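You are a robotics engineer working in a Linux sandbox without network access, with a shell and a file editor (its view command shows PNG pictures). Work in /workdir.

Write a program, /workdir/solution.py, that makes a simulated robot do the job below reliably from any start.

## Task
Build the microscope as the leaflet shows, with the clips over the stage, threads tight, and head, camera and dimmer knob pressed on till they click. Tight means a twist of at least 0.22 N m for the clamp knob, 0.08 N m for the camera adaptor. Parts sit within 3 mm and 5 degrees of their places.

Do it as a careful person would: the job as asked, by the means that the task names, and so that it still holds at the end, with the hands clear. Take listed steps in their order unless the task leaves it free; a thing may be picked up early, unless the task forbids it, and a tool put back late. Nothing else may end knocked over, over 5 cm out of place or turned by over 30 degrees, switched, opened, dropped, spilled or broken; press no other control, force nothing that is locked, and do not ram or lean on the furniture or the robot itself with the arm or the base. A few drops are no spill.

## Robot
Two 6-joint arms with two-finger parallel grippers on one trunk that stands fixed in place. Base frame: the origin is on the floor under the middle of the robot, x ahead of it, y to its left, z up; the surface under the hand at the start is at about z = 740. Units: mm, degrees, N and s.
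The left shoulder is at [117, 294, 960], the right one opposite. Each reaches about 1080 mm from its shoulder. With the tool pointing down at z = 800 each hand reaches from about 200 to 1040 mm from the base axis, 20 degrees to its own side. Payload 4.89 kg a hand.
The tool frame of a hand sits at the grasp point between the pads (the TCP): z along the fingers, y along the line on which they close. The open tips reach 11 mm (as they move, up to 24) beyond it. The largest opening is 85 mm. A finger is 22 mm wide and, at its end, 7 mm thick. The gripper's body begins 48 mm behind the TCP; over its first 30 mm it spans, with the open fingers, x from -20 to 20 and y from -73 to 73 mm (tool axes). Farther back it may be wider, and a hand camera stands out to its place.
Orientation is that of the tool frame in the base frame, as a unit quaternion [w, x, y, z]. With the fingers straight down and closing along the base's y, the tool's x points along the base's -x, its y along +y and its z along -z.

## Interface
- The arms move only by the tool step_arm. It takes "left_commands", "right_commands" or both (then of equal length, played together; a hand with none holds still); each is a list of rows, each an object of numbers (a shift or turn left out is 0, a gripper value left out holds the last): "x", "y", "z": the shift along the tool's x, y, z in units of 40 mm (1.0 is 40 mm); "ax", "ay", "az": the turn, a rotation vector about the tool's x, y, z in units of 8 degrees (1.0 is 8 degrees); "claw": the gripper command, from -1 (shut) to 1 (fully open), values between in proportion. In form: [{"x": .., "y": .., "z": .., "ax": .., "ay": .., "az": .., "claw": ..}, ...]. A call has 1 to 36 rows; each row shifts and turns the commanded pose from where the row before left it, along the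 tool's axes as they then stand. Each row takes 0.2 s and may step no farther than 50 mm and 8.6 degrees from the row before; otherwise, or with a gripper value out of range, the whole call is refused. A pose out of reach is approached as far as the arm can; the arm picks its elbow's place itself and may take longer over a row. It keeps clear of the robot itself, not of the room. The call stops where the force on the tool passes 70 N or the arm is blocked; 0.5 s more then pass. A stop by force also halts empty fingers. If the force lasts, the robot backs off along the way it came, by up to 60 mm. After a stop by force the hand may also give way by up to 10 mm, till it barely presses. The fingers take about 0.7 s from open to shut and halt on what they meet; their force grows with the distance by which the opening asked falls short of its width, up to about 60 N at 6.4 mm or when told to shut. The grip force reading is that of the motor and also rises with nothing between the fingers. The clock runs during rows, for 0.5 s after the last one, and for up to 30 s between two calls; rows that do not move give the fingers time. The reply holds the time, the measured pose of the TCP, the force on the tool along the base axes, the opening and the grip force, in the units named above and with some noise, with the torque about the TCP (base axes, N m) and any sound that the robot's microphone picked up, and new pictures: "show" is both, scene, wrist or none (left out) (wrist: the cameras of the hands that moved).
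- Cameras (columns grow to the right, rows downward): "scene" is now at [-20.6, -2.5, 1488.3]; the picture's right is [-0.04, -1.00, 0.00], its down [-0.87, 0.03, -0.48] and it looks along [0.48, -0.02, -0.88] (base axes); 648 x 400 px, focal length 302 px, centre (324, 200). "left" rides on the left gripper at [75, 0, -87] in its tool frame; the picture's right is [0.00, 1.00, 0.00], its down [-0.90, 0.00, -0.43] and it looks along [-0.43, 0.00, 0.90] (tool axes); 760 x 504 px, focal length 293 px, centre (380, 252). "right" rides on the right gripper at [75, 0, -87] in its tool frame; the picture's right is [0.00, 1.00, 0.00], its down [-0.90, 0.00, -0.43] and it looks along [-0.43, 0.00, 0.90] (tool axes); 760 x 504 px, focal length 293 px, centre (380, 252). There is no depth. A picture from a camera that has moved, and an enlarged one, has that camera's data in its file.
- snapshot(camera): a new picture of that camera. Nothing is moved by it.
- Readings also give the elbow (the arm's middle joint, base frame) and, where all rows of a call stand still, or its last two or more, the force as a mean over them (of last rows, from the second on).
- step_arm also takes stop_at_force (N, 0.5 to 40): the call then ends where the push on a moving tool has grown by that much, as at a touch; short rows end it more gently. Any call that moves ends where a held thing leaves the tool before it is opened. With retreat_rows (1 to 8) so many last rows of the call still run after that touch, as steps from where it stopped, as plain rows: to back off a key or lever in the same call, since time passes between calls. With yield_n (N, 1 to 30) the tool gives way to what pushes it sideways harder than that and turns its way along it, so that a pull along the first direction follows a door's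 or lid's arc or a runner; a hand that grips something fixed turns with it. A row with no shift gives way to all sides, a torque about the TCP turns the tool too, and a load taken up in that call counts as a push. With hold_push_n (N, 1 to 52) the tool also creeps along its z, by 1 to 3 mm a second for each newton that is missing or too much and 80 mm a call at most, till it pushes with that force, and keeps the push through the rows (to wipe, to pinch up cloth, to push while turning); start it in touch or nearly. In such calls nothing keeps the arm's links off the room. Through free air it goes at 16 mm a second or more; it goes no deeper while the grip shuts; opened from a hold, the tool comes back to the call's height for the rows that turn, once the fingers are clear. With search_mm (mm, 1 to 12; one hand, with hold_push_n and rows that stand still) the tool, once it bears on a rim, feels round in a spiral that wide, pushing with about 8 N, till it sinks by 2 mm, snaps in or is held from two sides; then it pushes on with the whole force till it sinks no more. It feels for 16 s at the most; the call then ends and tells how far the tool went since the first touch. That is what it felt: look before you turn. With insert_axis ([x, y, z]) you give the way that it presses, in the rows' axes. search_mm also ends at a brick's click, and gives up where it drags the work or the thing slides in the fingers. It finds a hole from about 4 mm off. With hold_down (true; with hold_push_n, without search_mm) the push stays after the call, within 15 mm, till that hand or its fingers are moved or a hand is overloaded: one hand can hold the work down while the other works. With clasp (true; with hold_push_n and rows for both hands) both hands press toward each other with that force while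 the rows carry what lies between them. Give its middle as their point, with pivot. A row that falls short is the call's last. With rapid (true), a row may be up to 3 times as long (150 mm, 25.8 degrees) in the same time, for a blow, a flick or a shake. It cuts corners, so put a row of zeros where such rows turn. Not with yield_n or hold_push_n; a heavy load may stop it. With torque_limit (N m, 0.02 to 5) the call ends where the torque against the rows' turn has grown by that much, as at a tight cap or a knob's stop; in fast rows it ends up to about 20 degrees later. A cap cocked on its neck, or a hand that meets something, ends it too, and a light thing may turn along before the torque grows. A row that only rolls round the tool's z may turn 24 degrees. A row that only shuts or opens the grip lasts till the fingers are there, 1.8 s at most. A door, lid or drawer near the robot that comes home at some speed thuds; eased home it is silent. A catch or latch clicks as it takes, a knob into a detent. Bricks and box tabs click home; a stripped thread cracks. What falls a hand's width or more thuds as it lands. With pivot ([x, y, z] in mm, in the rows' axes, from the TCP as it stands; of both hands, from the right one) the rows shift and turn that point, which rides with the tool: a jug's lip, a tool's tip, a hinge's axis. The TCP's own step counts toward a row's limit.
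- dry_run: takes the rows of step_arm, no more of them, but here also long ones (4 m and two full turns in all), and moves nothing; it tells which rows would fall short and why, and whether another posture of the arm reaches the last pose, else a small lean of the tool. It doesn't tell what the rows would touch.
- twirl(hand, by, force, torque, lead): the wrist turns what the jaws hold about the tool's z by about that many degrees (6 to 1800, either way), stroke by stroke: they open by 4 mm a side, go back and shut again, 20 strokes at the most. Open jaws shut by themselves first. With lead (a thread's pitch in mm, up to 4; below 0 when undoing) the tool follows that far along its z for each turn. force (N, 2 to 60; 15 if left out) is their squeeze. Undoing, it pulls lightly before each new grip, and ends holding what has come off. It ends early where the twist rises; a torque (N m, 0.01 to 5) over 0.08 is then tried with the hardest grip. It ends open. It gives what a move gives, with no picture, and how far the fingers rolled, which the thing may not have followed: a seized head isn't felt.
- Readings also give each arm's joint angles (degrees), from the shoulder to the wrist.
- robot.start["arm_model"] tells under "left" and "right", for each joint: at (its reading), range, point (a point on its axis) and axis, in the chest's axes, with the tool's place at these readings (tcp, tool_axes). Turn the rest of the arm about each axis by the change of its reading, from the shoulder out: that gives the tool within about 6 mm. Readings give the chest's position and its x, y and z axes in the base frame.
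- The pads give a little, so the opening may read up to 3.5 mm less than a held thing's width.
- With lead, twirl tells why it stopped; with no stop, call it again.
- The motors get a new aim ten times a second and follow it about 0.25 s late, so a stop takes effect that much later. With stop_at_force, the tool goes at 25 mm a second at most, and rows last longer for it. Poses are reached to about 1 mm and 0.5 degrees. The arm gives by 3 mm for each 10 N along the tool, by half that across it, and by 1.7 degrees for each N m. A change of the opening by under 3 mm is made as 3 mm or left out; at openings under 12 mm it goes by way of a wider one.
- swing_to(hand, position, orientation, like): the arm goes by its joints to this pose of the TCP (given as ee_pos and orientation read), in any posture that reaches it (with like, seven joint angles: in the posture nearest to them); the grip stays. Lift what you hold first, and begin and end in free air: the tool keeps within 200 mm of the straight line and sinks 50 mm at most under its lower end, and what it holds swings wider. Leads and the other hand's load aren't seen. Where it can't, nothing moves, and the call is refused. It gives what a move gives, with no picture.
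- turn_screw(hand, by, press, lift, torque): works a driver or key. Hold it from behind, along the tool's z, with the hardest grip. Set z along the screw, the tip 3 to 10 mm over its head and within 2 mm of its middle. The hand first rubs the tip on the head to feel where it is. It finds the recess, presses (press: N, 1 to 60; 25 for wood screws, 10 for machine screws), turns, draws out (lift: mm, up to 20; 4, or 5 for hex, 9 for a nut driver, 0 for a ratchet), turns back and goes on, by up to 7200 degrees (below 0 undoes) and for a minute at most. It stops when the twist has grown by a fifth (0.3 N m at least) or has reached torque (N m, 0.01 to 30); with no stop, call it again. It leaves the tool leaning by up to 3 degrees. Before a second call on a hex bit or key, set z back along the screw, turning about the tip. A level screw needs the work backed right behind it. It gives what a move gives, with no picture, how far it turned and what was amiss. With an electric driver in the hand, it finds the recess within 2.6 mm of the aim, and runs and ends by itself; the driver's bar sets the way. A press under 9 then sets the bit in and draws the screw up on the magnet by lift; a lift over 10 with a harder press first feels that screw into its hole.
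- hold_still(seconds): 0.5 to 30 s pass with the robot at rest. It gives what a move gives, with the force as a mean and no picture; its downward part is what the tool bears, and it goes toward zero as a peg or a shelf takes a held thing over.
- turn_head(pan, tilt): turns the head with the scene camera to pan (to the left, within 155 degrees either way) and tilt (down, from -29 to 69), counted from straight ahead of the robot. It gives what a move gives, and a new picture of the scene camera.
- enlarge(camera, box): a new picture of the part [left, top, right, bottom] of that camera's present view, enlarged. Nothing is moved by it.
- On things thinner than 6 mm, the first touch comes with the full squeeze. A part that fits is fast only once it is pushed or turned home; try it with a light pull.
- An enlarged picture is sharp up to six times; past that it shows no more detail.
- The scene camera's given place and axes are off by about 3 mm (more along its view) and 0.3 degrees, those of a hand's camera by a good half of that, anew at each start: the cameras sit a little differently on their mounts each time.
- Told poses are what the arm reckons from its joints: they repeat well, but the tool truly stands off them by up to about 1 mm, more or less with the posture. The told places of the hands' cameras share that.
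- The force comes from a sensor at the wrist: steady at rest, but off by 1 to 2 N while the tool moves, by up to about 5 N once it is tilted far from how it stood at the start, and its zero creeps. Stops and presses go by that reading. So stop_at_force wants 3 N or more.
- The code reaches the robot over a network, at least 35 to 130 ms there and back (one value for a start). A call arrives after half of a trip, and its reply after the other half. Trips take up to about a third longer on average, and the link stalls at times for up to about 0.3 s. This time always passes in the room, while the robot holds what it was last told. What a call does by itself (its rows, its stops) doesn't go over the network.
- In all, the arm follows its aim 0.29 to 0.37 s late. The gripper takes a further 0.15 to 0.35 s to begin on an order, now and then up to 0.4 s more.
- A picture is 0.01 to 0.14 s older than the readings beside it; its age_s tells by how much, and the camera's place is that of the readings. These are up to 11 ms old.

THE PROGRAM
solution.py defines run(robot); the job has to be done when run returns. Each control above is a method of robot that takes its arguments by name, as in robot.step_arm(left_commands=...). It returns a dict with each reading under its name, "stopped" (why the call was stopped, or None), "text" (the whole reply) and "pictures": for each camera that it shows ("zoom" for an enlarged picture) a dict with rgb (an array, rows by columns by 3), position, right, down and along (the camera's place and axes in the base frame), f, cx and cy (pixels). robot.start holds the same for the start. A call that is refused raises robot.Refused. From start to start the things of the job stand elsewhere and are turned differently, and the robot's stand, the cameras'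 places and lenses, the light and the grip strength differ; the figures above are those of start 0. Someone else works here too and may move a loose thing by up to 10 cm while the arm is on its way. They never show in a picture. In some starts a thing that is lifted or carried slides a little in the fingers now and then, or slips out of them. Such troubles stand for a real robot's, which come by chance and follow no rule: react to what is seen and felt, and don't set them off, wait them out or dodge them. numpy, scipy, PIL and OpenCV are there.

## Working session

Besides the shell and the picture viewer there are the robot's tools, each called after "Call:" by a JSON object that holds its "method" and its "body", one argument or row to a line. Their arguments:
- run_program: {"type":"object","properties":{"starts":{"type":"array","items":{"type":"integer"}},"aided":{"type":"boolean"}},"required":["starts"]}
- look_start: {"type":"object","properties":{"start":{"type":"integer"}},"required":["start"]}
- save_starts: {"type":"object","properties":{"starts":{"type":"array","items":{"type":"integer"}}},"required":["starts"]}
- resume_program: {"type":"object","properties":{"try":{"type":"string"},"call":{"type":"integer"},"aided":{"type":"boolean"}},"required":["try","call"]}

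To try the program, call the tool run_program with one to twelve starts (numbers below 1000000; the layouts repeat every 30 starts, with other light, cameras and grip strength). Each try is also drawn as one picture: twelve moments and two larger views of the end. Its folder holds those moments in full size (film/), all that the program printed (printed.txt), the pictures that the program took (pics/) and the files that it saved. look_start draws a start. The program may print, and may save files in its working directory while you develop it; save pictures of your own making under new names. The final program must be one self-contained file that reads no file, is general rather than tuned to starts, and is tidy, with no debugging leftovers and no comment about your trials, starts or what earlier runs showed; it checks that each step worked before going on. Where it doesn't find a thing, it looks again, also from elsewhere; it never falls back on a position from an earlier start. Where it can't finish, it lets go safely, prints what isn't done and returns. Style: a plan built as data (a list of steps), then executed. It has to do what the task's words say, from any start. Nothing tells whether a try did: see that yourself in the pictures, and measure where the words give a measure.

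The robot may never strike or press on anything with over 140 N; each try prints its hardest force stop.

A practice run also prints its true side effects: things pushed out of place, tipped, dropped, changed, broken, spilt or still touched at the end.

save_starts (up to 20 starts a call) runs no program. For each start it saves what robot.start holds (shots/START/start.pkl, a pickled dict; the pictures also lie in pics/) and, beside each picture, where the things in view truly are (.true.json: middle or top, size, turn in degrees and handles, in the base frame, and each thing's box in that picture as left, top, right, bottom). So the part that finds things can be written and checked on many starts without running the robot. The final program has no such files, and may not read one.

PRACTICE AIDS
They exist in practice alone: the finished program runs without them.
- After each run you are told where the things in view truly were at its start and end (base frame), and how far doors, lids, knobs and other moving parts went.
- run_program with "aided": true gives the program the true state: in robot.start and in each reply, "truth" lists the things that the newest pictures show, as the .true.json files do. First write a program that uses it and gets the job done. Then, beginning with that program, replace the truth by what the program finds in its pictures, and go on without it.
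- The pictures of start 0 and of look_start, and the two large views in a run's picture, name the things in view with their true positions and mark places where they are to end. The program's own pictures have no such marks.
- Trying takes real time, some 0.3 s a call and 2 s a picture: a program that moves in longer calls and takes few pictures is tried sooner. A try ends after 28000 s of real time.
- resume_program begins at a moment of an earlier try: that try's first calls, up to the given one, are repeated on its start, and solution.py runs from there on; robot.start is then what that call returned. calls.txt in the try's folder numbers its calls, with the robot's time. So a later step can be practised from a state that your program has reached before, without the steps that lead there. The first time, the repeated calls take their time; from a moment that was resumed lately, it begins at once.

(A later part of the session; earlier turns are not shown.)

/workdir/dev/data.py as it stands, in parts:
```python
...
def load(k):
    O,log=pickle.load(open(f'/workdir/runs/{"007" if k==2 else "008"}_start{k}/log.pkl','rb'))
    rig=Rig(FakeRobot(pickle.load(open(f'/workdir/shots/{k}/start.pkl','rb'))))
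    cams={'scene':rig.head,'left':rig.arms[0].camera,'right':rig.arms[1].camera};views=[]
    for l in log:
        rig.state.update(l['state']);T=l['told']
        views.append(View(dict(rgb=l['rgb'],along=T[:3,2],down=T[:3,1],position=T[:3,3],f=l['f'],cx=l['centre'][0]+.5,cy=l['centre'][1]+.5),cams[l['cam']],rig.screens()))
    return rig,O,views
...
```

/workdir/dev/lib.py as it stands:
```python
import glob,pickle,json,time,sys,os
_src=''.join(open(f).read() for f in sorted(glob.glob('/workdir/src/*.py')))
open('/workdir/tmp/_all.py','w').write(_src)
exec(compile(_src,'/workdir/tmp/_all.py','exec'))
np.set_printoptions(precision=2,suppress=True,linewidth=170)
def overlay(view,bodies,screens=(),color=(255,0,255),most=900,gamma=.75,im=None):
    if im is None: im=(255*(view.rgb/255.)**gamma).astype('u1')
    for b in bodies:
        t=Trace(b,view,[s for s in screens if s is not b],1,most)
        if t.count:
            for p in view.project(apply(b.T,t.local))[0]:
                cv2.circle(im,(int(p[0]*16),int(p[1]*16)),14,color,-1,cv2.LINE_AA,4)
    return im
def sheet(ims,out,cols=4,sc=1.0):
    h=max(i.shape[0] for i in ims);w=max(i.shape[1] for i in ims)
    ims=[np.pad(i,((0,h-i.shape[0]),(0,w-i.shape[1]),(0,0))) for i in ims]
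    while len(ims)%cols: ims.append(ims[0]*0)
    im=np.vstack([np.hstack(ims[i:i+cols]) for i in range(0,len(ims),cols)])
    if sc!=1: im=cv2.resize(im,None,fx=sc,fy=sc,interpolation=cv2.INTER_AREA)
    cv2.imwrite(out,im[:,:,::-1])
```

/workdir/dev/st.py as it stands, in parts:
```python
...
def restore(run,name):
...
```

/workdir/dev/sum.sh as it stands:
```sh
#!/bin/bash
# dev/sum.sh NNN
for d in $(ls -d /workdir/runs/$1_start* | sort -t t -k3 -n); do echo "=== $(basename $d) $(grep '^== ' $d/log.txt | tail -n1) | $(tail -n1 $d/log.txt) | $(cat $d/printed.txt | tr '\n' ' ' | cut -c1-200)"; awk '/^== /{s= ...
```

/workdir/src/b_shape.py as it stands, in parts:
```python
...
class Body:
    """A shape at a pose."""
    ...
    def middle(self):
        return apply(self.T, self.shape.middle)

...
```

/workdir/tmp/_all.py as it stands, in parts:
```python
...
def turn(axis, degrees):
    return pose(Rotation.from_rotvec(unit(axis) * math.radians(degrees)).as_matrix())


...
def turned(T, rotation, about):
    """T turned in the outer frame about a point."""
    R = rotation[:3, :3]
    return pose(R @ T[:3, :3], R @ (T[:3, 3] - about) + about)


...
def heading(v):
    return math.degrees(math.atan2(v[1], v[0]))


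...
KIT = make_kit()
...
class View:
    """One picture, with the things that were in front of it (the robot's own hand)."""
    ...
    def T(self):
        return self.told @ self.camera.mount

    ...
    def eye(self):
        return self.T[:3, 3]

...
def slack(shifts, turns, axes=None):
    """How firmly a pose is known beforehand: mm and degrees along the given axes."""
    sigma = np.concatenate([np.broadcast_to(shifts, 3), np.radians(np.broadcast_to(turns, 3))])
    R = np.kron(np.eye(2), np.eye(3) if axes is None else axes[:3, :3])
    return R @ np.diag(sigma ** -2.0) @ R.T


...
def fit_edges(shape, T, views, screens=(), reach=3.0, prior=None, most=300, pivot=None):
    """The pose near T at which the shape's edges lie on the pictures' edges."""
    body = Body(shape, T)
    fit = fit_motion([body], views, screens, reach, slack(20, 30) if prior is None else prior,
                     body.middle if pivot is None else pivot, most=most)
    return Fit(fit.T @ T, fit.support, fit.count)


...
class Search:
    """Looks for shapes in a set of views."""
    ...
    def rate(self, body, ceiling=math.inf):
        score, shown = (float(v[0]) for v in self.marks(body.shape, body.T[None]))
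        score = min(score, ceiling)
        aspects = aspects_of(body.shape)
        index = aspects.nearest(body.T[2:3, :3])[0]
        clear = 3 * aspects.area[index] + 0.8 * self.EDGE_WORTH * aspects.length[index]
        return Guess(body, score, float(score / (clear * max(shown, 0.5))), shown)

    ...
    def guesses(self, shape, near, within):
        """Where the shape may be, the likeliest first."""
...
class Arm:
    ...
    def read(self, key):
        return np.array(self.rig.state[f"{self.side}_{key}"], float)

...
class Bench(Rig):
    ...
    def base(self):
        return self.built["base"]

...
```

```bash
cd /workdir && cat src/f_find.py
```

```text
# ---------------------------------------------------------------------------
# Finding things: guessed poses are scored against colours and edges in many pictures
# ---------------------------------------------------------------------------

# The looks of the materials beside the mat's: material, share, then the mean and the spread of
# log brightness, log red / green, log blue / green and log roughness.
LOOKS = np.array([
    (BLACK, 0.19, -1.16, 0.13, -0.07, 1.31, 0.29, 0.05, 0.04, 0.55),
    (BLACK, 0.12, -0.79, 0.08, -0.03, 2.42, 0.32, 0.06, 0.05, 0.38),
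    (BLACK, 0.64, -0.75, 0.24, -0.16, 1.35, 0.29, 0.03, 0.03, 0.72),
    (BLACK, 0.05, -0.49, 0.30, -0.46, 2.81, 0.39, 0.04, 0.14, 0.29),
    (GREY, 0.13, -0.89, 0.13, -0.07, 1.90, 0.40, 0.05, 0.04, 0.58),
    (GREY, 0.50, -0.47, 0.23, -0.15, 0.49, 0.15, 0.02, 0.02, 0.26),
    (GREY, 0.37, -0.55, 0.22, -0.14, 1.79, 0.30, 0.03, 0.03, 0.60),
    (GLASS, 0.33, -1.11, 0.21, -0.11, 1.77, 0.50, 0.05, 0.07, 0.70),
    (GLASS, 0.67, -0.83, 0.14, -0.00, 0.74, 0.13, 0.06, 0.05, 0.39),
    (WHITE, 0.41, 0.16, 0.25, -0.22, 1.53, 0.33, 0.03, 0.03, 0.70),
    (WHITE, 0.07, -0.19, 0.19, -0.14, 1.77, 0.28, 0.04, 0.04, 0.77),
    (WHITE, 0.52, 0.44, 0.26, -0.22, 0.30, 0.11, 0.02, 0.02, 0.22),
    (STEEL, 0.11, -0.41, 0.01, -0.00, 1.33, 0.18, 0.03, 0.03, 0.47),
    (STEEL, 0.27, -0.05, 0.26, -0.20, 1.17, 0.14, 0.03, 0.03, 0.56),
    (STEEL, 0.07, -0.47, 0.06, -0.03, 2.20, 0.23, 0.04, 0.03, 0.45),
    (STEEL, 0.10, -0.20, 0.14, -0.09, 1.92, 0.16, 0.04, 0.03, 0.52),
    (STEEL, 0.10, -0.35, 0.20, -0.13, 2.05, 0.45, 0.03, 0.03, 0.61),
    (STEEL, 0.34, 0.18, 0.25, -0.18, 2.12, 0.35, 0.03, 0.03, 0.54),
    (RED, 0.58, -0.34, 1.19, -0.22, 0.42, 0.16, 0.14, 0.03, 0.22),
    (RED, 0.42, -0.60, 1.08, -0.19, 1.67, 0.32, 0.24, 0.08, 0.51),
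    (BLUE, 0.16, -0.57, -0.12, 0.23, 2.01, 0.27, 0.08, 0.08, 0.41),
    (BLUE, 0.58, -0.53, -0.30, 0.34, 1.68, 0.29, 0.06, 0.06, 0.57),
    (BLUE, 0.27, -0.97, -0.48, 0.49, 1.47, 0.18, 0.09, 0.06, 0.59),
    (BRASS, 0.56, -0.44, 0.51, -1.13, 0.80, 0.26, 0.03, 0.05, 0.54),
    (BRASS, 0.44, -0.50, 0.39, -0.79, 2.37, 0.40, 0.11, 0.25, 0.37),
    (YELLOW, 1.00, -0.02, 0.44, -1.14, 1.28, 0.14, 0.03, 0.19, 0.95),
    (ORANGE, 1.00, -0.22, 0.80, -0.82, 1.63, 0.17, 0.06, 0.17, 0.57),
    (MAT, 0.19, -0.17, 0.01, -0.01, 0.71, 0.15, 0.02, 0.02, 0.30),
    (MAT, 0.73, 0.04, -0.01, -0.00, 0.30, 0.11, 0.02, 0.02, 0.17),
    (MAT, 0.02, -0.48, 0.06, -0.04, 1.95, 0.45, 0.04, 0.03, 0.41),
    (MAT, 0.05, -0.42, 0.03, -0.02, 1.37, 0.27, 0.03, 0.03, 0.50),
    (MAT, 0.01, -0.04, 0.24, -0.21, 1.80, 0.27, 0.06, 0.07, 0.46),
    (TABLE, 0.83, 0.39, 0.28, -0.27, 0.20, 0.14, 0.02, 0.02, 0.15),
    (TABLE, 0.09, 0.12, 0.29, -0.27, 0.84, 0.20, 0.02, 0.02, 0.42),
    (TABLE, 0.04, -0.86, 0.27, -0.18, 0.57, 0.28, 0.03, 0.03, 0.29),
    (TABLE, 0.04, -0.37, 0.28, -0.25, 2.15, 0.48, 0.04, 0.04, 0.71),
])

FAR = 1 << 24
EDGE_BINS = 8


def edge_bins(right, down):
    return np.round(np.arctan2(down, right) * (EDGE_BINS / math.pi)).astype(np.int32) % EDGE_BINS


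def mat_coloured(tones):
    r, g, b = np.moveaxis(tones, -1, 0)
    return (b - r > 0.25) & (b - r < 0.9) & (g - r > 0.1) & (b - g < 0.4) & (b > 4)


class Evidence:
    """One view, at about a pixel a millimetre: what each pixel may be, and what is known to be there."""

    def __init__(self, view, level):
        self.view = view
        ray = view.T[:3, :3] @ unit([*(view.size / 2 - view.centre), view.f])
        depth = (view.eye[2] - level) / max(-ray[2], 0.3)
        self.zoom = float(np.clip(1.2 * depth / view.f, 0.2, 1.0))
        rgb = cv2.resize(view.rgb, None, fx=self.zoom, fy=self.zoom, interpolation=cv2.INTER_AREA)
        self.height, self.width = rgb.shape[:2]
        self.covers = {}
        self.assume([])
        tones = cv2.GaussianBlur(np.log(rgb.astype(np.float32) + 12), (0, 0), 0.6)
        self.mat = mat_coloured(tones) & (self.known >= FAR)
        self._read_colours(tones, self._read_edges(tones))

    def _read_edges(self, tones):
        """Score each pixel for edges in each direction, and give how rough the picture is there."""
        dx, dy = (cv2.Sobel(tones, cv2.CV_32F, *order, scale=1 / 8) for order in ((1, 0), (0, 1)))
        xx, xy, yy = (cv2.GaussianBlur((a * b).mean(2), (0, 0), 0.6) for a, b in ((dx, dx), (dx, dy), (dy, dy)))
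        slope = np.sqrt(xx + yy)
        grain = 0.012 + 1.5 * float(np.percentile(slope, 30))
        ridge = np.clip(5 * slope / (cv2.dilate(slope, np.ones((3, 3))) + 1e-6) - 3.2, 0, 1)
        self.edges = np.zeros((self.height, self.width, EDGE_BINS), np.int8)
        for k in range(EDGE_BINS):
            twice = 2 * math.pi * k / EDGE_BINS
            across = np.maximum((yy - xx) * math.cos(twice) - 2 * xy * math.sin(twice) - 0.65 * (xx + yy), 0)
            strength = cv2.GaussianBlur(ridge * across / (across + 0.5 * grain ** 2), (0, 0), 1.1)
            self.edges[..., k] = 20 * (np.minimum(2.2 * strength, 1.3) - 0.35 - cv2.blur(strength, (15, 15)))
        return np.log(1 + slope / grain)

    def _read_colours(self, tones, roughness):
        camera = self.view.camera
        if self.mat.mean() > 0.1 or camera.tint is None:
            camera.tint = np.median(tones[self.mat if self.mat.any() else ~self.mat], axis=0)
        r, g, b = np.moveaxis(tones - camera.tint, -1, 0)
        features = (r + g + b) / 3, r - g, b - g, roughness
        likelihood = np.full((OTHER + 1, self.height, self.width), 0.004, np.float32)
        for material, share, *look in LOOKS:
            mean, width = np.array(look, np.float32).reshape(2, 4)
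            near = 1 / (1 + sum(((f - m) / w) ** 2 for f, m, w in zip(features, mean, width)) / 8)
            likelihood[int(material)] += float(share / (30 * width.prod())) * (near * near * near) ** 2
        likelihood[STEEL] += 0.02 + 0.1 * likelihood[[BLACK, GREY]].sum(0)      # it mirrors what is round it
        self.colours = (10 * np.log(likelihood)).astype(np.int8).reshape(OTHER + 1, -1)
        self.clutter = self.colours.max(0) - 30

    def pixels(self, points):
        pixels, depth = self.view.project(points)
        return (pixels + 0.5) * self.zoom, depth

    def cells(self, pixels):
        """Flat indices of pixels, and which lie in the picture."""
        u, v = pixels[..., 0], pixels[..., 1]
        inside = (u >= 0) & (u < self.width) & (v >= 0) & (v < self.height)
        return np.where(inside, v.astype(np.int32) * self.width + u.astype(np.int32), 0), inside

    def _silhouette(self, body):
        covered = np.zeros((self.height, self.width), np.uint8)
        for _, hull in body.shape.hulls:
            corners = apply(inverse(self.view.T) @ body.T, hull)
            ahead, behind = corners[corners[:, 2] >= LENS_ROOM], corners[corners[:, 2] < LENS_ROOM]
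            if len(ahead):
                cuts = ahead[:, None] + (behind - ahead[:, None]) * (
                    (LENS_ROOM - ahead[:, None, 2:]) / (behind[:, 2:] - ahead[:, None, 2:]))
                pixels = self.pixels(apply(self.view.T, np.concatenate([ahead, cuts.reshape(-1, 3)])))[0]
                cv2.fillConvexPoly(covered, cv2.convexHull(pixels.clip(-3e4, 3e4).astype(np.int32)), 1)
        return covered

    def _cover(self, body):
        """The cells that a thing covers, its depth and material there, and the cells on its edges."""
        shape, material = body.shape, int(body.shape.materials[0])
        none = np.zeros(0, np.int32)
        if material == OTHER:
            return np.flatnonzero(cv2.dilate(self._silhouette(body), np.ones((7, 7)))).astype(np.int32), OTHER, none, 0
        if shape.spacing > 3:
            cells, values = np.flatnonzero(self._silhouette(body)), FAR + material
        else:
            pixels, depth = self.pixels(apply(body.T, shape.points))
            cells, inside = self.cells(pixels)
            if not inside.any():
                return none, 0, none, 0
            layer = np.full(self.height * self.width, FAR, np.float32)
            np.minimum.at(layer, cells[inside], (16 * depth.round() + shape.materials)[inside])
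            width = int(1.2 * shape.spacing * self.zoom * self.view.f / depth.mean()) // 2 * 2 + 3
            layer = cv2.erode(layer.reshape(self.height, -1), np.ones((width, width))).ravel()
            cells = np.flatnonzero(layer < FAR)
            values = layer[cells].astype(np.int32)
        chosen = shape.outline(apply(inverse(body.T), self.view.eye), int(10 * shape.radius), RNG)
        ends = [self.pixels(apply(body.T, shape.edges[chosen] + side * shape.ways[chosen]))[0] for side in (-0.7, 0.7)]
        lines, bins = np.stack(ends, 1).clip(-3e4, 3e4).astype(np.int32), edge_bins(*(ends[1] - ends[0]).T)
        used = np.zeros(self.height * self.width, np.uint8)
        for k in set(bins):
            alike = sum(1 << (int(k) + more) % EDGE_BINS for more in (-1, 0, 1))
            used |= cv2.polylines(np.zeros((self.height, self.width), np.uint8), lines[bins == k], False, alike,
                                  4 if shape.spacing < 3 else 6).ravel()
        return cells.astype(np.int32), values, np.flatnonzero(used).astype(np.int32), used[used > 0]

    def assume(self, bodies):
        """Take these things as known: they account for the colours and edges where they are."""
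        self.known = np.full(self.height * self.width, FAR + OTHER, np.int32).reshape(self.height, -1)
        self.used = np.zeros(self.known.size, np.uint8)
        known = self.known.ravel()
        for body in [*self.view.screens, *bodies]:
            key = (body.shape, body.T.tobytes())
            if key not in self.covers:
                self.covers[key] = self._cover(body)
            cells, values, edges, directions = self.covers[key]
            known[cells] = np.minimum(known[cells], values)
            self.used[edges] |= directions

    def odds(self, cells, materials):
        """How much better the materials suit these pixels than what is known to be there."""
        behind = self.known.ravel()[cells] & 15
        rival = np.maximum(self.colours[behind, cells], self.clutter[cells]).astype(np.int16)
        odds = self.colours[materials, cells] - rival
        return np.maximum(odds, -30) * np.where(behind == OTHER, np.float32(0), np.float32(0.1))

    def rays(self, cells):
        pixels = np.column_stack([cells % self.width, cells // self.width]) / self.zoom
        return np.column_stack([(pixels - self.view.centre) / self.view.f, np.ones(len(cells))]) @ self.view.T[:3, :3].T

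    def oddness(self, points):
        """How little the pixels at these points look like what is known there, and which are in sight."""
        pixels, depth = self.pixels(points)
        cells, shown = self.cells(pixels)
        shown &= (self.known.ravel()[cells] >> 4) > depth - 6
        odds = np.max([self.odds(cells, material) for material in range(MAT)], 0)
        return np.maximum(odds, 0) * shown, shown

    def judge(self, aspects, poses, samples):
        """For each pose: how much of the shape shows, and how well its colours and its edges agree."""
        view, marks = self.view, np.zeros((len(poses), 3), np.float32)
        middles = poses[:, :3, :3] @ aspects.shape.middle + poses[:, :3, 3]
        pixels, depth = view.project(middles)
        near = np.flatnonzero(view.inside(pixels, -0.5 * aspects.shape.radius * view.f / depth[:, None]) & (depth > 20))
        if not len(near):
            return marks
        toward = unit(view.eye - middles[near])
        index = aspects.nearest((toward[:, None] @ poses[near, :3, :3])[:, 0])
        lens = np.array([[view.f, 0, view.centre[0] + 0.5], [0, view.f, view.centre[1] + 0.5], [0, 0, 1 / self.zoom]])
        P = (self.zoom * lens @ inverse(view.T)[:3] @ poses[near]).astype(np.float32)
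        seen = P[:, :, :3] @ aspects.points[index, :, :, :samples].reshape(len(near), 3, -1) + P[:, :, 3:]
        u, v, depth = seen.reshape(len(near), 3, 3, samples).transpose(1, 2, 0, 3)
        depth = np.maximum(depth, 1)
        u, v = u / depth, v / depth
        cells, shown = self.cells(np.stack([u[:2], v[:2]], -1))
        shown &= (self.known.ravel()[cells] >> 4) > depth[:2] - 6
        bins = edge_bins(u[2] - u[1], v[2] - v[1])
        edges = self.edges.reshape(-1, EDGE_BINS)[cells[1], bins]
        edges = np.where((self.used[cells[1]] >> bins) & 1, np.minimum(edges, 0), edges)
        marks[near, 0] = shown[0].mean(1)
        marks[near, 1] = (self.odds(cells[0], aspects.materials[index, :samples]) * shown[0]).mean(1) * aspects.area[index]
        marks[near, 2] = (edges * shown[1]).mean(1) / 20 * aspects.length[index]
        return marks


class Aspects:
    """Samples of the surface and the edges of a shape that show from each of many directions."""
    COUNT, SAMPLES = 160, 80
    _heights = np.linspace(-1, 1, COUNT)
    DIRECTIONS = np.column_stack([np.sqrt(1 - _heights ** 2) * np.cos(2.39996 * np.arange(COUNT)),
                                  np.sqrt(1 - _heights ** 2) * np.sin(2.39996 * np.arange(COUNT)), _heights])

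    def __init__(self, shape):
        self.shape = shape
        self.points = np.zeros((self.COUNT, 3, 3, self.SAMPLES), np.float32)    # xyz of surface, edge, a step along it
        self.materials = np.zeros((self.COUNT, self.SAMPLES), np.int8)
        self.area, self.length = np.zeros((2, self.COUNT))

    def nearest(self, directions):
        index = np.argmax(directions @ self.DIRECTIONS.T, axis=1)
        for k in np.unique(index[self.area[index] == 0]):
            self._sample(k)
        return index

    def _sample(self, k):
        shape, toward = self.shape, self.DIRECTIONS[k]
        eye = shape.middle + (300 + 2 * shape.radius) * toward
        areas = shape.areas * np.maximum(shape.normals @ toward, 0)
        chosen = spread(areas, 2 * self.SAMPLES, RNG)
        seen = ~shape.hides(shape.points[chosen] + 0.3 * shape.normals[chosen], eye)
        faces = RNG.permutation(chosen[seen][spread(np.ones(seen.sum()), self.SAMPLES, RNG)])
        edges = RNG.permutation(np.resize(shape.outline(eye, self.SAMPLES, RNG), self.SAMPLES))
        self.points[k] = np.stack([shape.points[faces], shape.edges[edges],
                                   shape.edges[edges] + unit(shape.ways[edges])]).transpose(2, 0, 1)
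        self.materials[k] = shape.materials[faces]
        self.area[k] = areas.sum() * seen.mean()
        self.length[k] = 2 * shape.radius + 4 * math.sqrt(self.area[k])


aspects_of = cache(Aspects)


def without(items, others):
    items = list(items)
    for other in others:
        items.remove(other)
    return items


class Ground:
    """The heights of the tops that things can lie on."""
    CELLS, CELL = 900, 2.0

    def __init__(self, bodies):
        tops = [body for body in bodies if body.shape.materials[0] != OTHER]
        self.level = min(body.bounds[1][2] for body in tops)
        self.heights = np.full((self.CELLS, self.CELLS), self.level, np.float32)
        for body in tops:
            for _, hull in body.shape.hulls:
                corners = apply(body.T, hull)
                if corners[:, 2].max() < self.level + 40:
                    covered = cv2.fillConvexPoly(np.zeros(self.heights.shape, np.uint8),
                                                 cv2.convexHull(np.stack(self._cells(corners)[::-1], 1)), 1)
                    covered = cv2.erode(covered, np.ones((3, 3))) > 0
                    self.heights[covered] = np.maximum(self.heights[covered], corners[:, 2].max())

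    def _cells(self, points):
        return tuple((points[..., k] / self.CELL + self.CELLS / 2).astype(np.int32).clip(0, self.CELLS - 1)
                     for k in (0, 1))

    def under(self, points):
        return self.heights[self._cells(points)]

    def float_of(self, shape, poses):
        """How high above the ground the shape is at each pose."""
        points = apply(poses.astype(np.float32), shape.feet)
        return (points[..., 2] - self.under(points)).min(1)


@dataclass(eq=False)
class Guess:
    body: Body
    score: float
    merit: float        # the score for each view that shows it, against what a clear one gives
    views: float


class Search:
    """Looks for shapes in a set of views."""
    EDGE_WORTH = 22.0       # square millimetres of colour that a millimetre of edge is worth
    POOR, FAIR, SURE = 0.05, 0.2, 0.5      # merits

    def __init__(self, views, furniture):
        self.ground, self.evidence = Ground(furniture), []
        self.add(views)
        self.assume(furniture)

    def add(self, views):
        self.evidence += [Evidence(view, self.ground.level) for view in views]

    def assume(self, bodies):
        for evidence in self.evidence:
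            evidence.assume(bodies)

    def marks(self, shape, poses, samples=Aspects.SAMPLES):
        shown, colour, edges = sum(evidence.judge(aspects_of(shape), poses, samples) for evidence in self.evidence).T
        return colour + self.EDGE_WORTH * edges, shown

    def rate(self, body, ceiling=math.inf):
        score, shown = (float(v[0]) for v in self.marks(body.shape, body.T[None]))
        score = min(score, ceiling)
        aspects = aspects_of(body.shape)
        index = aspects.nearest(body.T[2:3, :3])[0]
        clear = 3 * aspects.area[index] + 0.8 * self.EDGE_WORTH * aspects.length[index]
        return Guess(body, score, float(score / (clear * max(shown, 0.5))), shown)

    def spots(self, middle, within, count):
        """Places near the ground where something lies that isn't accounted for, the plainest first."""
        steps = np.arange(-within, within, 3.0)
        points = np.stack([*np.meshgrid(middle[0] + steps, middle[1] + steps), np.zeros((len(steps),) * 2)], -1)
        points[..., 2] = self.ground.under(points) + 6
        odd, shown = sum(np.array(evidence.oddness(points), np.float32) for evidence in self.evidence)
        odd = ndimage.gaussian_filter(np.maximum(odd / (shown + 0.7) - 0.6, 0), 2.5)
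        peaks = (odd == ndimage.maximum_filter(odd, 9)) & (odd > 0.05)
        return points[peaks][np.argsort(-odd[peaks])[:count]]

    def _seeds(self, materials, near, within):
        """For each material, an eye and a ray through a pixel that has its looks and isn't accounted for."""
        points = near + RNG.uniform(-within, within, (int(np.clip(10 * within ** 2, 0, 30000)), 3)) * (1, 1, 0)
        points[:, 2] = self.ground.under(points) + RNG.uniform(0, 30, len(points))
        sights = [evidence.cells(evidence.pixels(points)[0]) for evidence in self.evidence]
        eyes, rays = np.zeros((2, len(materials), 3))
        for material in set(materials):
            weights = [np.maximum(evidence.odds(cells, material) - 0.5, 0) ** 2 * inside + 1e-6 * inside + 1e-12
                       for evidence, (cells, inside) in zip(self.evidence, sights)]
            these = RNG.permutation(np.flatnonzero(materials == material))
            views, picks = np.divmod(spread(np.concatenate(weights), len(these), RNG), len(points))
            for k in set(views):
                eyes[these[views == k]] = self.evidence[k].view.eye
                rays[these[views == k]] = self.evidence[k].rays(sights[k][0][picks[views == k]])
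        return eyes, rays

    def _proposals(self, shape, count, near, within):
        """Poses at rest that put a piece of the shape on a pixel of that piece's colour."""
        poses = RNG.choice(shape.rests, count)
        poses[RNG.random(count) < (0.4 if shape.tips else 1)] = np.eye(4)
        spins = Rotation.from_rotvec(RNG.uniform(0, 2 * math.pi, (count, 1)) * Z)
        tilts = Rotation.from_rotvec(RNG.normal(0, 0.4, (count, 3)) * (RNG.random((count, 1)) < 0.4 * shape.tips))
        poses[:, :3, :3] = (tilts * spins).as_matrix() @ poses[:, :3, :3]
        aspects = aspects_of(shape)
        index, sample = aspects.nearest(poses[:, 2, :3]), RNG.integers(aspects.SAMPLES, size=count)
        offsets = (poses[:, :3, :3] @ aspects.points[index, :, 0, sample, None])[..., 0]
        eyes, rays = self._seeds(aspects.materials[index, sample], near, within)
        poses[:, 2, 3] = self.ground.level + 8 - (poses[:, 2, :3] @ shape.feet.T).min(1)
        for _ in range(2):
            along = (poses[:, 2, 3] + offsets[:, 2] - eyes[:, 2]) / np.minimum(rays[:, 2], -0.05)
            poses[:, :3, 3] = eyes + rays * along[:, None] - offsets
            poses[:, 2, 3] -= self.ground.float_of(shape, poses)
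        return poses

    def _vary(self, shape, poses, reach):
        """Poses near these: shifted, spun, rolled or tipped, and again about on the ground."""
        count = len(poses)
        size = reach * RNG.choice([0.3, 0.6, 1.2], (count, 1))
        tip, spin, roll, settle = (RNG.random((count, 4)) < (0.3 * shape.tips, 0.6, 0.2, 0.6)).T
        turns = RNG.normal(size=(count, 3)) * np.column_stack([tip, tip, spin])
        turns += RNG.normal(size=(count, 1)) * poses[:, :3, 2] * roll[:, None]
        R = Rotation.from_rotvec(1.5 * turns * size / shape.radius).as_matrix()
        middles = poses[:, :3, :3] @ shape.middle + poses[:, :3, 3]
        varied = poses.copy()
        varied[:, :3, :3] = R @ poses[:, :3, :3]
        varied[:, :3, 3] = middles + 0.7 * size * RNG.normal(size=(count, 3)) - varied[:, :3, :3] @ shape.middle
        afloat = self.ground.float_of(shape, varied)
        varied[:, 2, 3] -= np.where(settle, afloat, np.minimum(afloat + 6, 0))
        return varied

    def _distinct(self, shape, poses, scores, count):
        """The best poses, few at any one place."""
        middles = poses[:, :3, :3] @ shape.middle + poses[:, :3, 3]
        scores, chosen = scores.astype(float), []
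        for _ in range(count):
            best = int(np.argmax(scores))
            chosen.append(best)
            near = np.linalg.norm(middles - middles[best], axis=1) < 0.6 * shape.radius
            alike = near & (poses[:, :3, 2] @ poses[best, :3, 2] > 0.8) & (
                (shape.symmetry != 360) | (poses[:, :3, 0] @ poses[best, :3, 0] > 0.7))
            scores[near] -= 0.12 * np.abs(scores[near])
            scores[alike] = -1e12
        return poses[chosen]

    def climb(self, shape, poses, reaches, brood, samples=Aspects.SAMPLES):
        """Improve each pose by small chance steps; poses that float or stand on their heads count less."""
        for reach in reaches:
            broods = self._vary(shape, np.repeat(poses, brood, 0), reach).reshape(len(poses), brood, 4, 4)
            broods[:, 0] = poses
            flat = broods.reshape(-1, 4, 4)
            scores = self.marks(shape, flat, samples)[0]
            doubt = 0.015 * np.maximum(self.ground.float_of(shape, flat) - 1, 0) + 0.04 * (1 - flat[:, 2, 2]) ** 2
            scores = (scores - doubt * np.abs(scores)).reshape(len(poses), brood)
            poses = broods[np.arange(len(poses)), scores.argmax(1)]
        return poses, scores.max(1)

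    def guesses(self, shape, near, within):
        """Where the shape may be, the likeliest first."""
        wide = within > 60
        poses = self._proposals(shape, 3000 if wide else 2000, near, within)
        scores = self.marks(shape, poses, 16)[0]
        stride = 0.2 * shape.radius + 2
        for count, reaches, brood, samples in ((48 if wide else 30, np.geomspace(stride, 0.5 * stride, 4), 12, 24),
                                               (14 if wide else 10, np.geomspace(0.7 * stride, 2, 6), 16, 48),
                                               (5 if wide else 4, np.geomspace(3, 0.8, 8), 20, 80)):
            poses, scores = self.climb(shape, self._distinct(shape, poses, scores, count), reaches, brood, samples)
        return [self.rate(Body(shape, poses[k]), scores[k]) for k in np.argsort(-scores)]

    def polish(self, body):
        """The best pose near the body's own, its quarter turns and its nearest level rest."""
        shape = body.shape
        rests = np.concatenate([np.eye(4)[None], shape.rests])
        rest = rests[np.argmax(rests[:, 2, :3] @ body.T[2, :3])]
        starts = [body.T, turned(body.T, align(body.T[:3, :3] @ rest[2, :3], Z), body.middle)]
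        if shape.symmetry == 360:
            starts += [body.T @ turn(Z, spin) for spin in (90, 180, 270)]
        poses, scores = self.climb(shape, np.array(starts * 2), np.geomspace(5, 2, 5), 16, 48)
        poses, scores = self.climb(shape, poses[np.argsort(-scores)[:3]], np.geomspace(3, 0.7, 9), 24)
        guess = self.rate(Body(shape, poses[scores.argmax()]), scores.max())
        if guess.merit < self.SURE:
            fit = fit_edges(shape, guess.body.T, [evidence.view for evidence in self.evidence], reach=3.5, most=80)
            guess = max(guess, self.rate(Body(shape, fit.T)), key=lambda guess: guess.score)
        return guess

    def _settle(self, pool, wanted, known):
        """Take guesses from the pool, best first, each against what the earlier ones leave."""
        taken, wanted = [], list(wanted)
        while True:
            pool = [guess for guess in pool if guess.body.shape in wanted and guess.merit > self.POOR
                    and guess.views > 0.25 * min(len(self.evidence), 5)]
            if not pool:
                return taken
            best = max(pool, key=lambda guess: guess.score * min(guess.merit, 0.9))
            taken.append(self.polish(best.body))
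            wanted.remove(best.body.shape)
            self.assume(known + [guess.body for guess in taken])
            pool = [guess if not guess.body.near(best.body, 30) else self.rate(guess.body, guess.score)
                    for guess in pool if guess is not best and not guess.body.overlaps(best.body)]

    def find(self, shapes, known, middle, within):
        """Guesses for as many of the shapes as show among the known things."""
        sure, doubtful = [], []
        for attempt in range(6):
            wanted = without(shapes, [guess.body.shape for guess in sure])
            bodies = known + [guess.body for guess in sure]
            self.assume(bodies)
            places = [(middle, within)] if attempt in (0, 3) or len(wanted) > 6 and attempt < 3 else [
                (spot, 25) for spot in self.spots(middle, within, len(wanted) + attempt)]
            pool = [self.rate(guess.body, guess.score) for guess in doubtful] + [
                guess for shape in dict.fromkeys(wanted) for place in places for guess in self.guesses(shape, *place)]
            taken = self._settle([guess for guess in pool if not any(map(guess.body.overlaps, bodies))], wanted, bodies)
            missing = without(wanted, [guess.body.shape for guess in taken if guess.merit > self.SURE])
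            largest = max([shape.areas.sum() for shape in missing], default=0)
            firm = [guess for guess in taken if guess.merit > self.SURE and 2.2 * guess.body.shape.areas.sum() > largest]
            sure, doubtful = sure + firm, without(taken, firm)
            if len(taken) == len(wanted) and (not doubtful or attempt >= 1 and len(wanted) <= 6 and min(g.merit for g in taken) > self.FAIR):
                break
        return sure + doubtful
```

```bash
cd /workdir && cat src/e_view.py; sed -n 1,40p src/a_geo.py; grep -n '"base"' -A14 src/c_kit.py | head -40
```

```text
# ---------------------------------------------------------------------------
# Pictures, and fitting a shape's edges to them
# ---------------------------------------------------------------------------

RNG = np.random.default_rng(0)


def camera_pose(picture):
    return frame(picture["along"], picture["down"], picture["position"])


class Camera:
    """A camera's told seat on what carries it, and how it is found to sit off that (mount)."""

    def __init__(self, name, picture, to_carrier):
        self.name, self.f = name, picture["f"]
        self.size = np.array(picture["rgb"].shape[1::-1])
        self.seat = to_carrier @ camera_pose(picture)
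        self.mount = np.eye(4)
        self.tint = None        # the mat's colour as this camera shows it


class View:
    """One picture, with the things that were in front of it (the robot's own hand)."""

    def __init__(self, picture, camera, screens=()):
        self.rgb = np.ascontiguousarray(picture["rgb"][..., :3])
        self.camera, self.screens = camera, list(screens)
        self.told = camera_pose(picture)
        self.f = picture["f"]
        self.centre = np.array([picture["cx"], picture["cy"]]) - 0.5
        self.size = np.array(self.rgb.shape[1::-1])

    @property
    def T(self):
        return self.told @ self.camera.mount

    @property
    def eye(self):
        return self.T[:3, 3]

    def project(self, points):
        """Pixels and depths of points."""
        c = apply(inverse(self.T), points)
        depth = np.maximum(c[..., 2], 1.0)
        return c[..., :2] * (self.f / depth[..., None]) + self.centre, depth

    def inside(self, pixels, margin=0.0):
        return ((pixels >= margin) & (pixels <= self.size - 1 - margin)).all(-1)

    @cached_property
    def tones(self):
        """The picture with its dark tones stretched, so that their edges count too."""
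        curve = np.log(np.arange(256, dtype=np.float32) + 25)
        return cv2.GaussianBlur(curve[self.rgb], (0, 0), 0.8)


class Trace:
    """The edges that a picture shows near those expected of a body."""
    KEPT = 6

    def __init__(self, body, view, screens, reach, most, wanted=True):
        shape, eye = body.shape, view.eye
        wanted = wanted & view.inside(view.project(apply(body.T, shape.edges))[0], 3)
        chosen = shape.outline(apply(inverse(body.T), eye), most, RNG, wanted)
        points = apply(body.T, shape.edges[chosen])
        pixels, depth = view.project(points)
        keep = np.ones(len(chosen), bool)
        lifted = points + 0.4 * unit(eye - points) + 0.2 * unit(shape.before + shape.after)[chosen] @ body.T[:3, :3].T
        for screen in [*view.screens, *screens]:
            keep[keep] = ~screen.hides(lifted[keep], eye)
        self.view, self.local = view, shape.edges[chosen[keep]]
        self.count = len(self.local)
        if not self.count:
            return
        pixels, self.scale = pixels[keep], depth[keep] / view.f
        ahead = view.project(apply(body.T, self.local + 0.05 * unit(shape.ways[chosen[keep]])))[0]
        along = unit(ahead - pixels)
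        self.across = along[:, ::-1] * (1, -1)
        self.start = (pixels * self.across).sum(1)
        self._find(view.tones, pixels, along, int(np.clip(reach / self.scale.mean(), 3, 60)))

    def _find(self, tones, pixels, along, reach):
        steps = np.arange(-reach - 2, reach + 3)
        line = pixels[:, None] + steps[:, None] * self.across[:, None]
        width = np.clip(0.35 / self.scale.mean(), 1.0, 2.5)
        rows = [cv2.remap(tones, (line + k * width * along[:, None]).astype(np.float32), None,
                          cv2.INTER_LINEAR, borderMode=cv2.BORDER_REPLICATE) for k in (-1, 0, 1)]
        mean = sum(rows) / 3
        slope = np.linalg.norm(mean[:, 2:] - mean[:, :-2], axis=2) / 2
        aslant = np.linalg.norm(rows[2] - rows[0], axis=2)[:, 2:-2] / (2 * width)
        left, middle, right = slope[:, :-2], slope[:, 1:-1], slope[:, 2:]
        noise = 0.008 + 1.5 * np.percentile(slope, 30)
        strength = np.maximum(middle - 1.5 * aslant, 0) * ((middle > left) & (middle >= right))
        strength = strength ** 2 / (strength ** 2 + (2 * noise) ** 2) * (0.7 + 0.3 * np.tanh(8 * strength))
        offset = steps[2:-2] + 0.5 * (left - right) / np.minimum(left + right - 2 * middle, -1e-6)
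        best = np.argsort(-strength, axis=1)[:, :self.KEPT]
        self.strength = np.take_along_axis(strength, best, 1)
        self.offset = np.take_along_axis(np.clip(offset, -reach - 1, reach + 1), best, 1)

    def match(self, T, blur):
        """For each sample: the way to its edge (mm), the belief in it, its place and its normal."""
        points = apply(T, self.local)
        pixels = self.view.project(points)[0]
        gone = (pixels * self.across).sum(1) - self.start
        misses = (self.offset - gone[:, None]) * self.scale[:, None]
        blur = np.maximum(blur, 0.9 * self.scale)[:, None]
        belief = self.strength * np.exp(-0.5 * (misses / blur) ** 2)
        total = belief.sum(1)
        R = self.view.T[:3, :3]
        slant = ((pixels - self.view.centre) * self.across).sum(1) / self.view.f
        normal = np.column_stack([self.across, -slant]) @ R.T
        return (belief * misses).sum(1) / (total + 1e-9), np.minimum(total, 1.0), points, normal


def twist(step, about):
    """The small motion (shift, turn in radians) about a point."""
    return moved(turned(np.eye(4), Rotation.from_rotvec(step[3:]).as_matrix(), about), step[:3])


def slack(shifts, turns, axes=None):
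    """How firmly a pose is known beforehand: mm and degrees along the given axes."""
    sigma = np.concatenate([np.broadcast_to(shifts, 3), np.radians(np.broadcast_to(turns, 3))])
    R = np.kron(np.eye(2), np.eye(3) if axes is None else axes[:3, :3])
    return R @ np.diag(sigma ** -2.0) @ R.T


@dataclass
class Fit:
    T: np.ndarray
    support: float          # the share of the expected edges that the pictures show
    count: int


def fit_motion(bodies, views, screens, reach, prior, pivot, within=math.inf, most=300):
    """The common motion that lays the bodies' edges (those so near to the pivot) on the pictures' edges."""
    motion = np.eye(4)
    wanted = [np.linalg.norm(apply(body.T, body.shape.edges) - pivot, axis=1) < within for body in bodies]
    sights = [(k, view) for k, body in enumerate(bodies) for view in views
              if wanted[k].any() and view.inside(view.project(body.skin)[0]).any()]
    shares = np.array([body.shape.radius * edges.mean() ** 0.5 for body, edges in zip(bodies, wanted)])
    shares = (most * shares / max(shares.max(), 1e-6)).astype(int) + 6
    for stage in np.geomspace(reach / 2, 0.1, 21).reshape(3, -1):
        placed = [Body(body.shape, motion @ body.T) for body in bodies]
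        traces = [(k, Trace(placed[k], view, [*screens, *placed[:k], *placed[k + 1:]], 2 * stage[0] + 0.3,
                            shares[k], wanted[k])) for k, view in sights]
        traces = [(k, trace) for k, trace in traces if trace.count > 5]
        if not traces:
            return Fit(motion, 0.0, 0)
        for blur in np.repeat(stage, 2):
            about = apply(motion, pivot)
            miss, belief, points, normal = (np.concatenate(column) for column in zip(
                *(trace.match(motion @ bodies[k].T, blur) for k, trace in traces)))
            J = np.column_stack([normal, np.cross(points - about, normal)])
            weight = belief / (belief + 0.15) / (12 * (blur ** 2 + 0.04))
            off = np.concatenate([about - pivot, np.radians(rotvec(motion))])
            step = np.linalg.solve((J.T * weight) @ J + prior, J.T @ (weight * miss) - prior @ off)
            motion = twist(step, about) @ motion
    belief = np.concatenate([trace.match(motion @ bodies[k].T, 0.2)[1] for k, trace in traces])
    return Fit(motion, float(belief.mean()), len(belief))


def fit_edges(shape, T, views, screens=(), reach=3.0, prior=None, most=300, pivot=None):
    """The pose near T at which the shape's edges lie on the pictures' edges."""
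    body = Body(shape, T)
    fit = fit_motion([body], views, screens, reach, slack(20, 30) if prior is None else prior,
                     body.middle if pivot is None else pivot, most=most)
    return Fit(fit.T @ T, fit.support, fit.count)


def fit_mounts(bodies, views, screens, reach=4.0, fixed=()):
    """Fit the bodies' poses and the cameras' mounts together to pictures from many sides."""
    bodies = [*bodies, *fixed]
    cameras = list({view.camera.name: view.camera for view in views}.values())
    size = 6 * (len(cameras) + len(bodies))
    support = 0.0
    for stage in np.geomspace(reach / 2, 0.12, 24).reshape(4, -1):
        traces = [(k, Trace(body, view, [b for b in [*bodies, *screens] if b is not body], 2 * stage[0] + 0.3, 400))
                  for k, body in enumerate(bodies) for view in views]
        traces = [(k, trace) for k, trace in traces if trace.count > 10]
        for blur in np.repeat(stage, 2):
            H, g, beliefs = np.eye(size) * 1e-3, np.zeros(size), []
            for c, camera in enumerate(cameras):
                firm = slack(*((3.0, 0.3) if camera.name == "scene" else (1.8, 0.18)))
                off = np.concatenate([camera.mount[:3, 3], np.radians(rotvec(camera.mount))])
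                H[6 * c:6 * c + 6, 6 * c:6 * c + 6] += firm
                g[6 * c:6 * c + 6] -= firm @ off
            for k, trace in traces:
                view, body = trace.view, bodies[k]
                miss, belief, points, normal = trace.match(body.T, blur)
                c, b, R = 6 * cameras.index(view.camera), 6 * (len(cameras) + k), view.T[:3, :3]
                J = np.zeros((len(miss), size))
                J[:, c:c + 6] = -np.column_stack([normal @ R, np.cross(points - view.eye, normal) @ R])
                J[:, b:b + 6] = np.column_stack([normal, np.cross(points - body.middle, normal)]) * (body not in fixed)
                weight = belief / (belief + 0.15) / (40 * (blur ** 2 + 0.04))
                H += (J.T * weight) @ J
                g += J.T @ (weight * miss)
                beliefs.append(belief)
            steps = np.linalg.solve(H, g).reshape(-1, 6)
            for camera, step in zip(cameras, steps):
                camera.mount = camera.mount @ twist(step, np.zeros(3))
            for body, step in zip(bodies, steps[len(cameras):]):
                body.T = twist(step, body.middle) @ body.T
            support = float(np.concatenate(beliefs).mean()) if beliefs else 0.0
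    return support

import itertools
import math
from contextlib import suppress
from dataclasses import dataclass, field
from functools import cache, cached_property

import cv2
import numpy as np
from scipy import ndimage
from scipy.spatial import ConvexHull, cKDTree
from scipy.spatial.transform import Rotation

# ---------------------------------------------------------------------------
# Geometry: poses are 4 x 4 matrices, lengths mm, angles degrees
# ---------------------------------------------------------------------------

X, Y, Z = np.eye(3)


def unit(v):
    v = np.asarray(v, float)
    return v / np.maximum(np.linalg.norm(v, axis=-1, keepdims=True), 1e-12)


def pose(rotation=None, position=(0, 0, 0)):
    T = np.eye(4)
    if rotation is not None:
        T[:3, :3] = rotation
    T[:3, 3] = position
    return T


def shift(x=0.0, y=0.0, z=0.0):
    return pose(None, (x, y, z))


def turn(axis, degrees):
    return pose(Rotation.from_rotvec(unit(axis) * math.radians(degrees)).as_matrix())


29:        Shape("base", [
30-            block((210, 150), 0, DECK, WHITE, 6.5, 0, shift(25)),
31-            block((22, 22), DECK - 1, DECK + 120, STEEL, 1, 1, shift(COLUMN)),
32-            disc(4, DECK + 119, DECK + 140, STEEL, 0.8, shift(COLUMN)),
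33-            disc(3, DECK - 1, DECK + 10, STEEL, 0.6, shift(*DIMMER_PIN)),
34-            bore(28.5, DECK - 3, DECK, WHITE),
35-            *(bore(3.2, DECK - 15, DECK, BLACK, shift(*hole)) for hole in CLIP_HOLES)], spacing=3, tips=False),
36-        Shape("dimmer knob", [lathe(
37-            (0, 10, BLACK), (3.1, 10), (3.1, 0), (9.5, 0), (10, 0.5), (10, 14.3), (9.3, 15),
38-            (8.1, 15, YELLOW), (0, 15))], 0),
39-        Shape("stage plate", [disc(28, 0, 12, BLACK, 0.7)], 0),
40-        Shape("stage clip", [
41-            lathe((0, 0, STEEL), (2.1, 0), (3, 0.9), (3, 14), (6.5, 14), (7, 14.5), (7, 26.2), (7.2, 26.3),
42-                  (7.2, 35.3), (6.4, 36), (0, 36)),
43-            block((36, 8.6), 23.1, 24.3, STEEL, at=shift(22))], spacing=1.5),
```

```bash
cd /workdir && ls runs && cat > dev/t2.py <<'E'
exec(open('/workdir/dev/st.py').read())
def head_views(run,job):
    out=[]
    for f in sorted(glob.glob(f'runs/{run}/pics/*.json')):
        if f.endswith('true.json') or os.path.basename(f).startswith('000'): continue
        d=json.load(open(f));d['rgb']=cv2.imread(f[:-4]+'png')[:,:,::-1]
        out.append(View(d,job.head,[]))
        if len(out)==2: return out
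for run in sorted(glob.glob('runs/01[235]_start*')):
    run=os.path.basename(run)
    try:
        job=restore(run,'s00');job.head.mount=np.eye(4);views=head_views(run,job)
    except Exception as e: print(run,e);continue
    gs=Search(views,job.furniture[:4]).guesses(KIT['base'],job.middle,200)
    best=max(gs,key=lambda g:g.score)
    s=Search(views,job.furniture[:4])
    fits=[fit_edges(KIT['base'],T,views[1:],(),8,slack((20,20,.5),(.1,.1,10))) for T in (best.body.T,turned(best.body.T,turn(Z,180),best.body.middle))]
    print(run,'yaw',round(heading(job.base.T[:3,0])),job.base.middle.round(),[(round(g.score/1e3),round(g.merit,2),round(heading(g.body.T[:3,0]))) for g in gs],[(round(f.support,2),round(heading(f.T[:3,0])),round(s.rate(Body(KIT['base'],f.T)).score/1e3)) for f in fits])
E
OMP_NUM_THREADS=1 python dev/t2.py; dev/sum.sh 015
```

```text
002_start1
003_start0
004_start1
004_start2
004_start3
004_start4
004_start5
004_start6
005_start0
006_start0
007_start0
007_start2
008_start0
008_start10
008_start13
008_start14
008_start16
008_start17
008_start19
008_start3
008_start5
008_start6
008_start7
008_start8
009_start10
009_start13
009_start17
009_start5
010_start0
010_start13
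010_start19
010_start3
011_start0
011_start13
011_start19
011_start3
012_start0
012_start13
012_start19
012_start3
013_start0
013_start13
013_start19
013_start3
014_start1
014_start2
014_start4
014_start5
014_start6
014_start7
014_start8
014_start9
015_start1
015_start2
015_start4
015_start5
015_start6
015_start7
012_start0 [Errno 2] No such file or directory: '/workdir/runs/012_start0/s00.pkl'
012_start13 [Errno 2] No such file or directory: '/workdir/runs/012_start13/s00.pkl'
012_start19 [Errno 2] No such file or directory: '/workdir/runs/012_start19/s00.pkl'
012_start3 [Errno 2] No such file or directory: '/workdir/runs/012_start3/s00.pkl'
013_start0 yaw 0 [420.  25. 830.] [(175, 0.8, 0), (91, 0.41, -64), (80, 0.36, -159), (70, 0.33, 58), (70, 0.31, 154)] [(0.63, 0, 174), (0.5, 180, 128)]
013_start13 yaw 0 [520.  24. 830.] [(156, 0.72, -3), (137, 0.61, -180), (88, 0.41, -54), (77, 0.55, 21), (60, 0.4, 110)] [(0.61, 0, 158), (0.48, 180, 131)]
013_start19 yaw 0 [469.  26. 830.] [(173, 0.8, 1), (104, 0.46, -155), (98, 0.44, -76), (85, 0.39, 54), (67, 0.39, 136)] [(0.61, 0, 170), (0.48, -180, 125)]
013_start3 yaw 0 [571. -74. 830.] [(162, 0.76, 0), (91, 0.42, -47), (73, 0.44, -51), (69, 0.46, 173), (48, 0.21, -156)] [(0.57, 0, 162), (0.44, -180, 129)]
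015_start1 yaw 0 [520.  73. 831.] [(176, 0.81, 0), (134, 0.6, -179), (75, 0.49, -43), (65, 0.36, 52), (59, 0.26, 72)] [(0.64, 0, 175), (0.56, -180, 129)]
015_start2 yaw 0 [470. -74. 830.] [(163, 0.76, 0), (98, 0.44, -164), (90, 0.4, -77), (76, 0.45, -53), (58, 0.4, 109)] [(0.65, 0, 159), (0.53, -180, 138)]
015_start4 yaw 0 [571.  26. 830.] [(160, 0.75, 1), (134, 0.6, -179), (79, 0.37, 51), (77, 0.49, -43), (57, 0.35, 103)] [(0.63, 0, 158), (0.48, -180, 131)]
015_start5 yaw 0 [520. -26. 830.] [(162, 0.75, 0), (138, 0.62, 180), (96, 0.43, -69), (83, 0.39, 53), (47, 0.28, -142)] [(0.59, 0, 160), (0.46, -180, 133)]
015_start6 yaw 0 [569. -74. 830.] [(163, 0.76, 0), (108, 0.48, -135), (87, 0.4, 51), (72, 0.32, -68), (68, 0.39, 119)] [(0.61, 0, 159), (0.55, -180, 131)]
015_start7 yaw 180 [519. -25. 830.] [(142, 0.7, 6), (133, 0.61, -180), (85, 0.59, 127), (85, 0.38, 92), (58, 0.26, -101)] [(0.63, 0, 150), (0.48, -180, 126)]
=== 015_start1 == 19 right eye cup call 678 t 1712 real 3588 | end real 3717 cpu 229 519 MB | The microscope is built. 
  [] stock 20 of 20 t 120 [('focus arm', 570, 352, 759, 171), ('camera adaptor', 706, -202, 763, 93), ('eye cup', 311, 5, 755, 27), ('stage clip', 450
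  [14]JOLT
  [14] 1411s TROUBLE the microscope is no longer where it was
  [14] 1421s microscope [0.09, 0.51, 0.21, 0.09, 0.1, 0.1, 0.23, 0.13, 0.11, 0.1, 0.06] [-48.94  41.7    0.  ]
=== 015_start2 == 19 right eye cup call 667 t 1591 real 3249 | end real 3378 cpu 231 518 MB | The microscope is built. 
  [] stock 20 of 20 t 118 [('camera adaptor', 553, -375, 762, 90), ('stage clip', 290, -92, 755, 99), ('stage clip', 353, 196, 756, 91)] ['scrap tray'
  [5]JOLT
  [5] 527s TROUBLE the microscope is no longer where it was
  [5] 538s microscope [0.09, 0.58, 0.35, 0.15, 0.06, 0.1, 0.16, 0.06, 0.13, 0.08, 0.18] [-48.93  39.75   0.  ]
=== 015_start4 == 19 right eye cup call 668 t 1599 real 3238 | end real 3359 cpu 227 517 MB | The microscope is built. 
  [] stock 20 of 20 t 114 [('focus arm', 515, 350, 764, 18), ('camera adaptor', 696, -255, 762, 93), ('stage clip', 456, 261, 755, 90), ('stage clip',
  [1] 213s TROUBLE the stage plate is no longer where it was
=== 015_start5 == 19 right eye cup call 698 t 1662 real 3393 | end real 3549 cpu 255 524 MB | The microscope is built. 
  [] stock 20 of 20 t 152 [('camera adaptor', 653, -323, 763, 90), ('eye cup', 312, -166, 755, 32), ('eye cup', 318, -348, 754, 22), ('dimmer knob', 4
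=== 015_start6 == 19 right eye cup call 675 t 1647 real 3156 | end real 3341 cpu 234 516 MB | The microscope is built. 
  [] stock 20 of 20 t 115 [('camera adaptor', 742, -374, 762, 90), ('eye cup', 363, -379, 754, 25), ('eye cup', 359, -216, 754, 26), ('dimmer knob', 3
  [18] 1581s TROUBLE the eye cup slipped out of the left hand
  [18]   # 639 step_arm | heard: thud
  [19]   # 693 step_arm | heard: thud / stopped in row 10 (left hand): the held thing left the tool; the commanded pose is now the measured one
  [19] 1693s TROUBLE the eye cup slipped out of the left hand
=== 015_start7 == 1 stage plate call 172 t 397 real 1260 | end real 2988 cpu 165 547 MB | 
  [] stock 20 of 20 t 118 [('short spacer', 312, 132, 756, 23), ('camera adaptor', 646, -289, 763, 89), ('stage clip', 437, 202, 757, 93), ('eyepiece'
  [0] 265s TROUBLE the dimmer knob would not go in
  [0] 301s TROUBLE the right hand was held up on its way
  [0] 306s TROUBLE the right hand was held up on its way
  [1] 494s TROUBLE the stage plate would not go in
  [1] 586s TROUBLE the stage plate would not go in
  [1] 630s TROUBLE the left hand was held up on its way
  [1] 763s TROUBLE the stage plate would not go in
  [1] 763s TROUBLE there is no clear way for the left hand
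  [1] 820s TROUBLE the left hand was held up on its way
  [1]   # 329 step_arm | heard: thud / stopped in row 16 (left hand): the held thing left the tool; the commanded pose is now the measured one
  [1] 858s TROUBLE the stage plate slipped out of the left hand
  [1] 865s TROUBLE the left hand was held up on its way
  [1] 865s TROUBLE the microscope is no longer where it was
  [1] 871s microscope [0.43, 0.07, 0.28, 0.09, 0.06, 0.11, 0.1, 0.44, 0.06, 0.12, 0.07] [ 0.67 -0.56 -0.  ]
  [1] 882s TROUBLE the microscope is no longer where it was
  [1] 888s microscope [0.09, 0.51, 0.38, 0.05, 0.14, 0.08, 0.5, 0.18, 0.09, 0.23, 0.06] [-6.85 38.43 -0.  ]
  [1] 952s TROUBLE the fingers met something on their way to the stage plate
  [1] 977s TROUBLE the fingers met something on their way to the stage plate
  [1] stock 19 of 19 t 1039 [('focus arm', 550, 264, 760, 171), ('short spacer', 313, 131, 755, 19), ('camera adaptor', 646, -289, 763, 89), ('eyepiec
  [1] 1091s TROUBLE the fingers met something on their way to the stage plate
```

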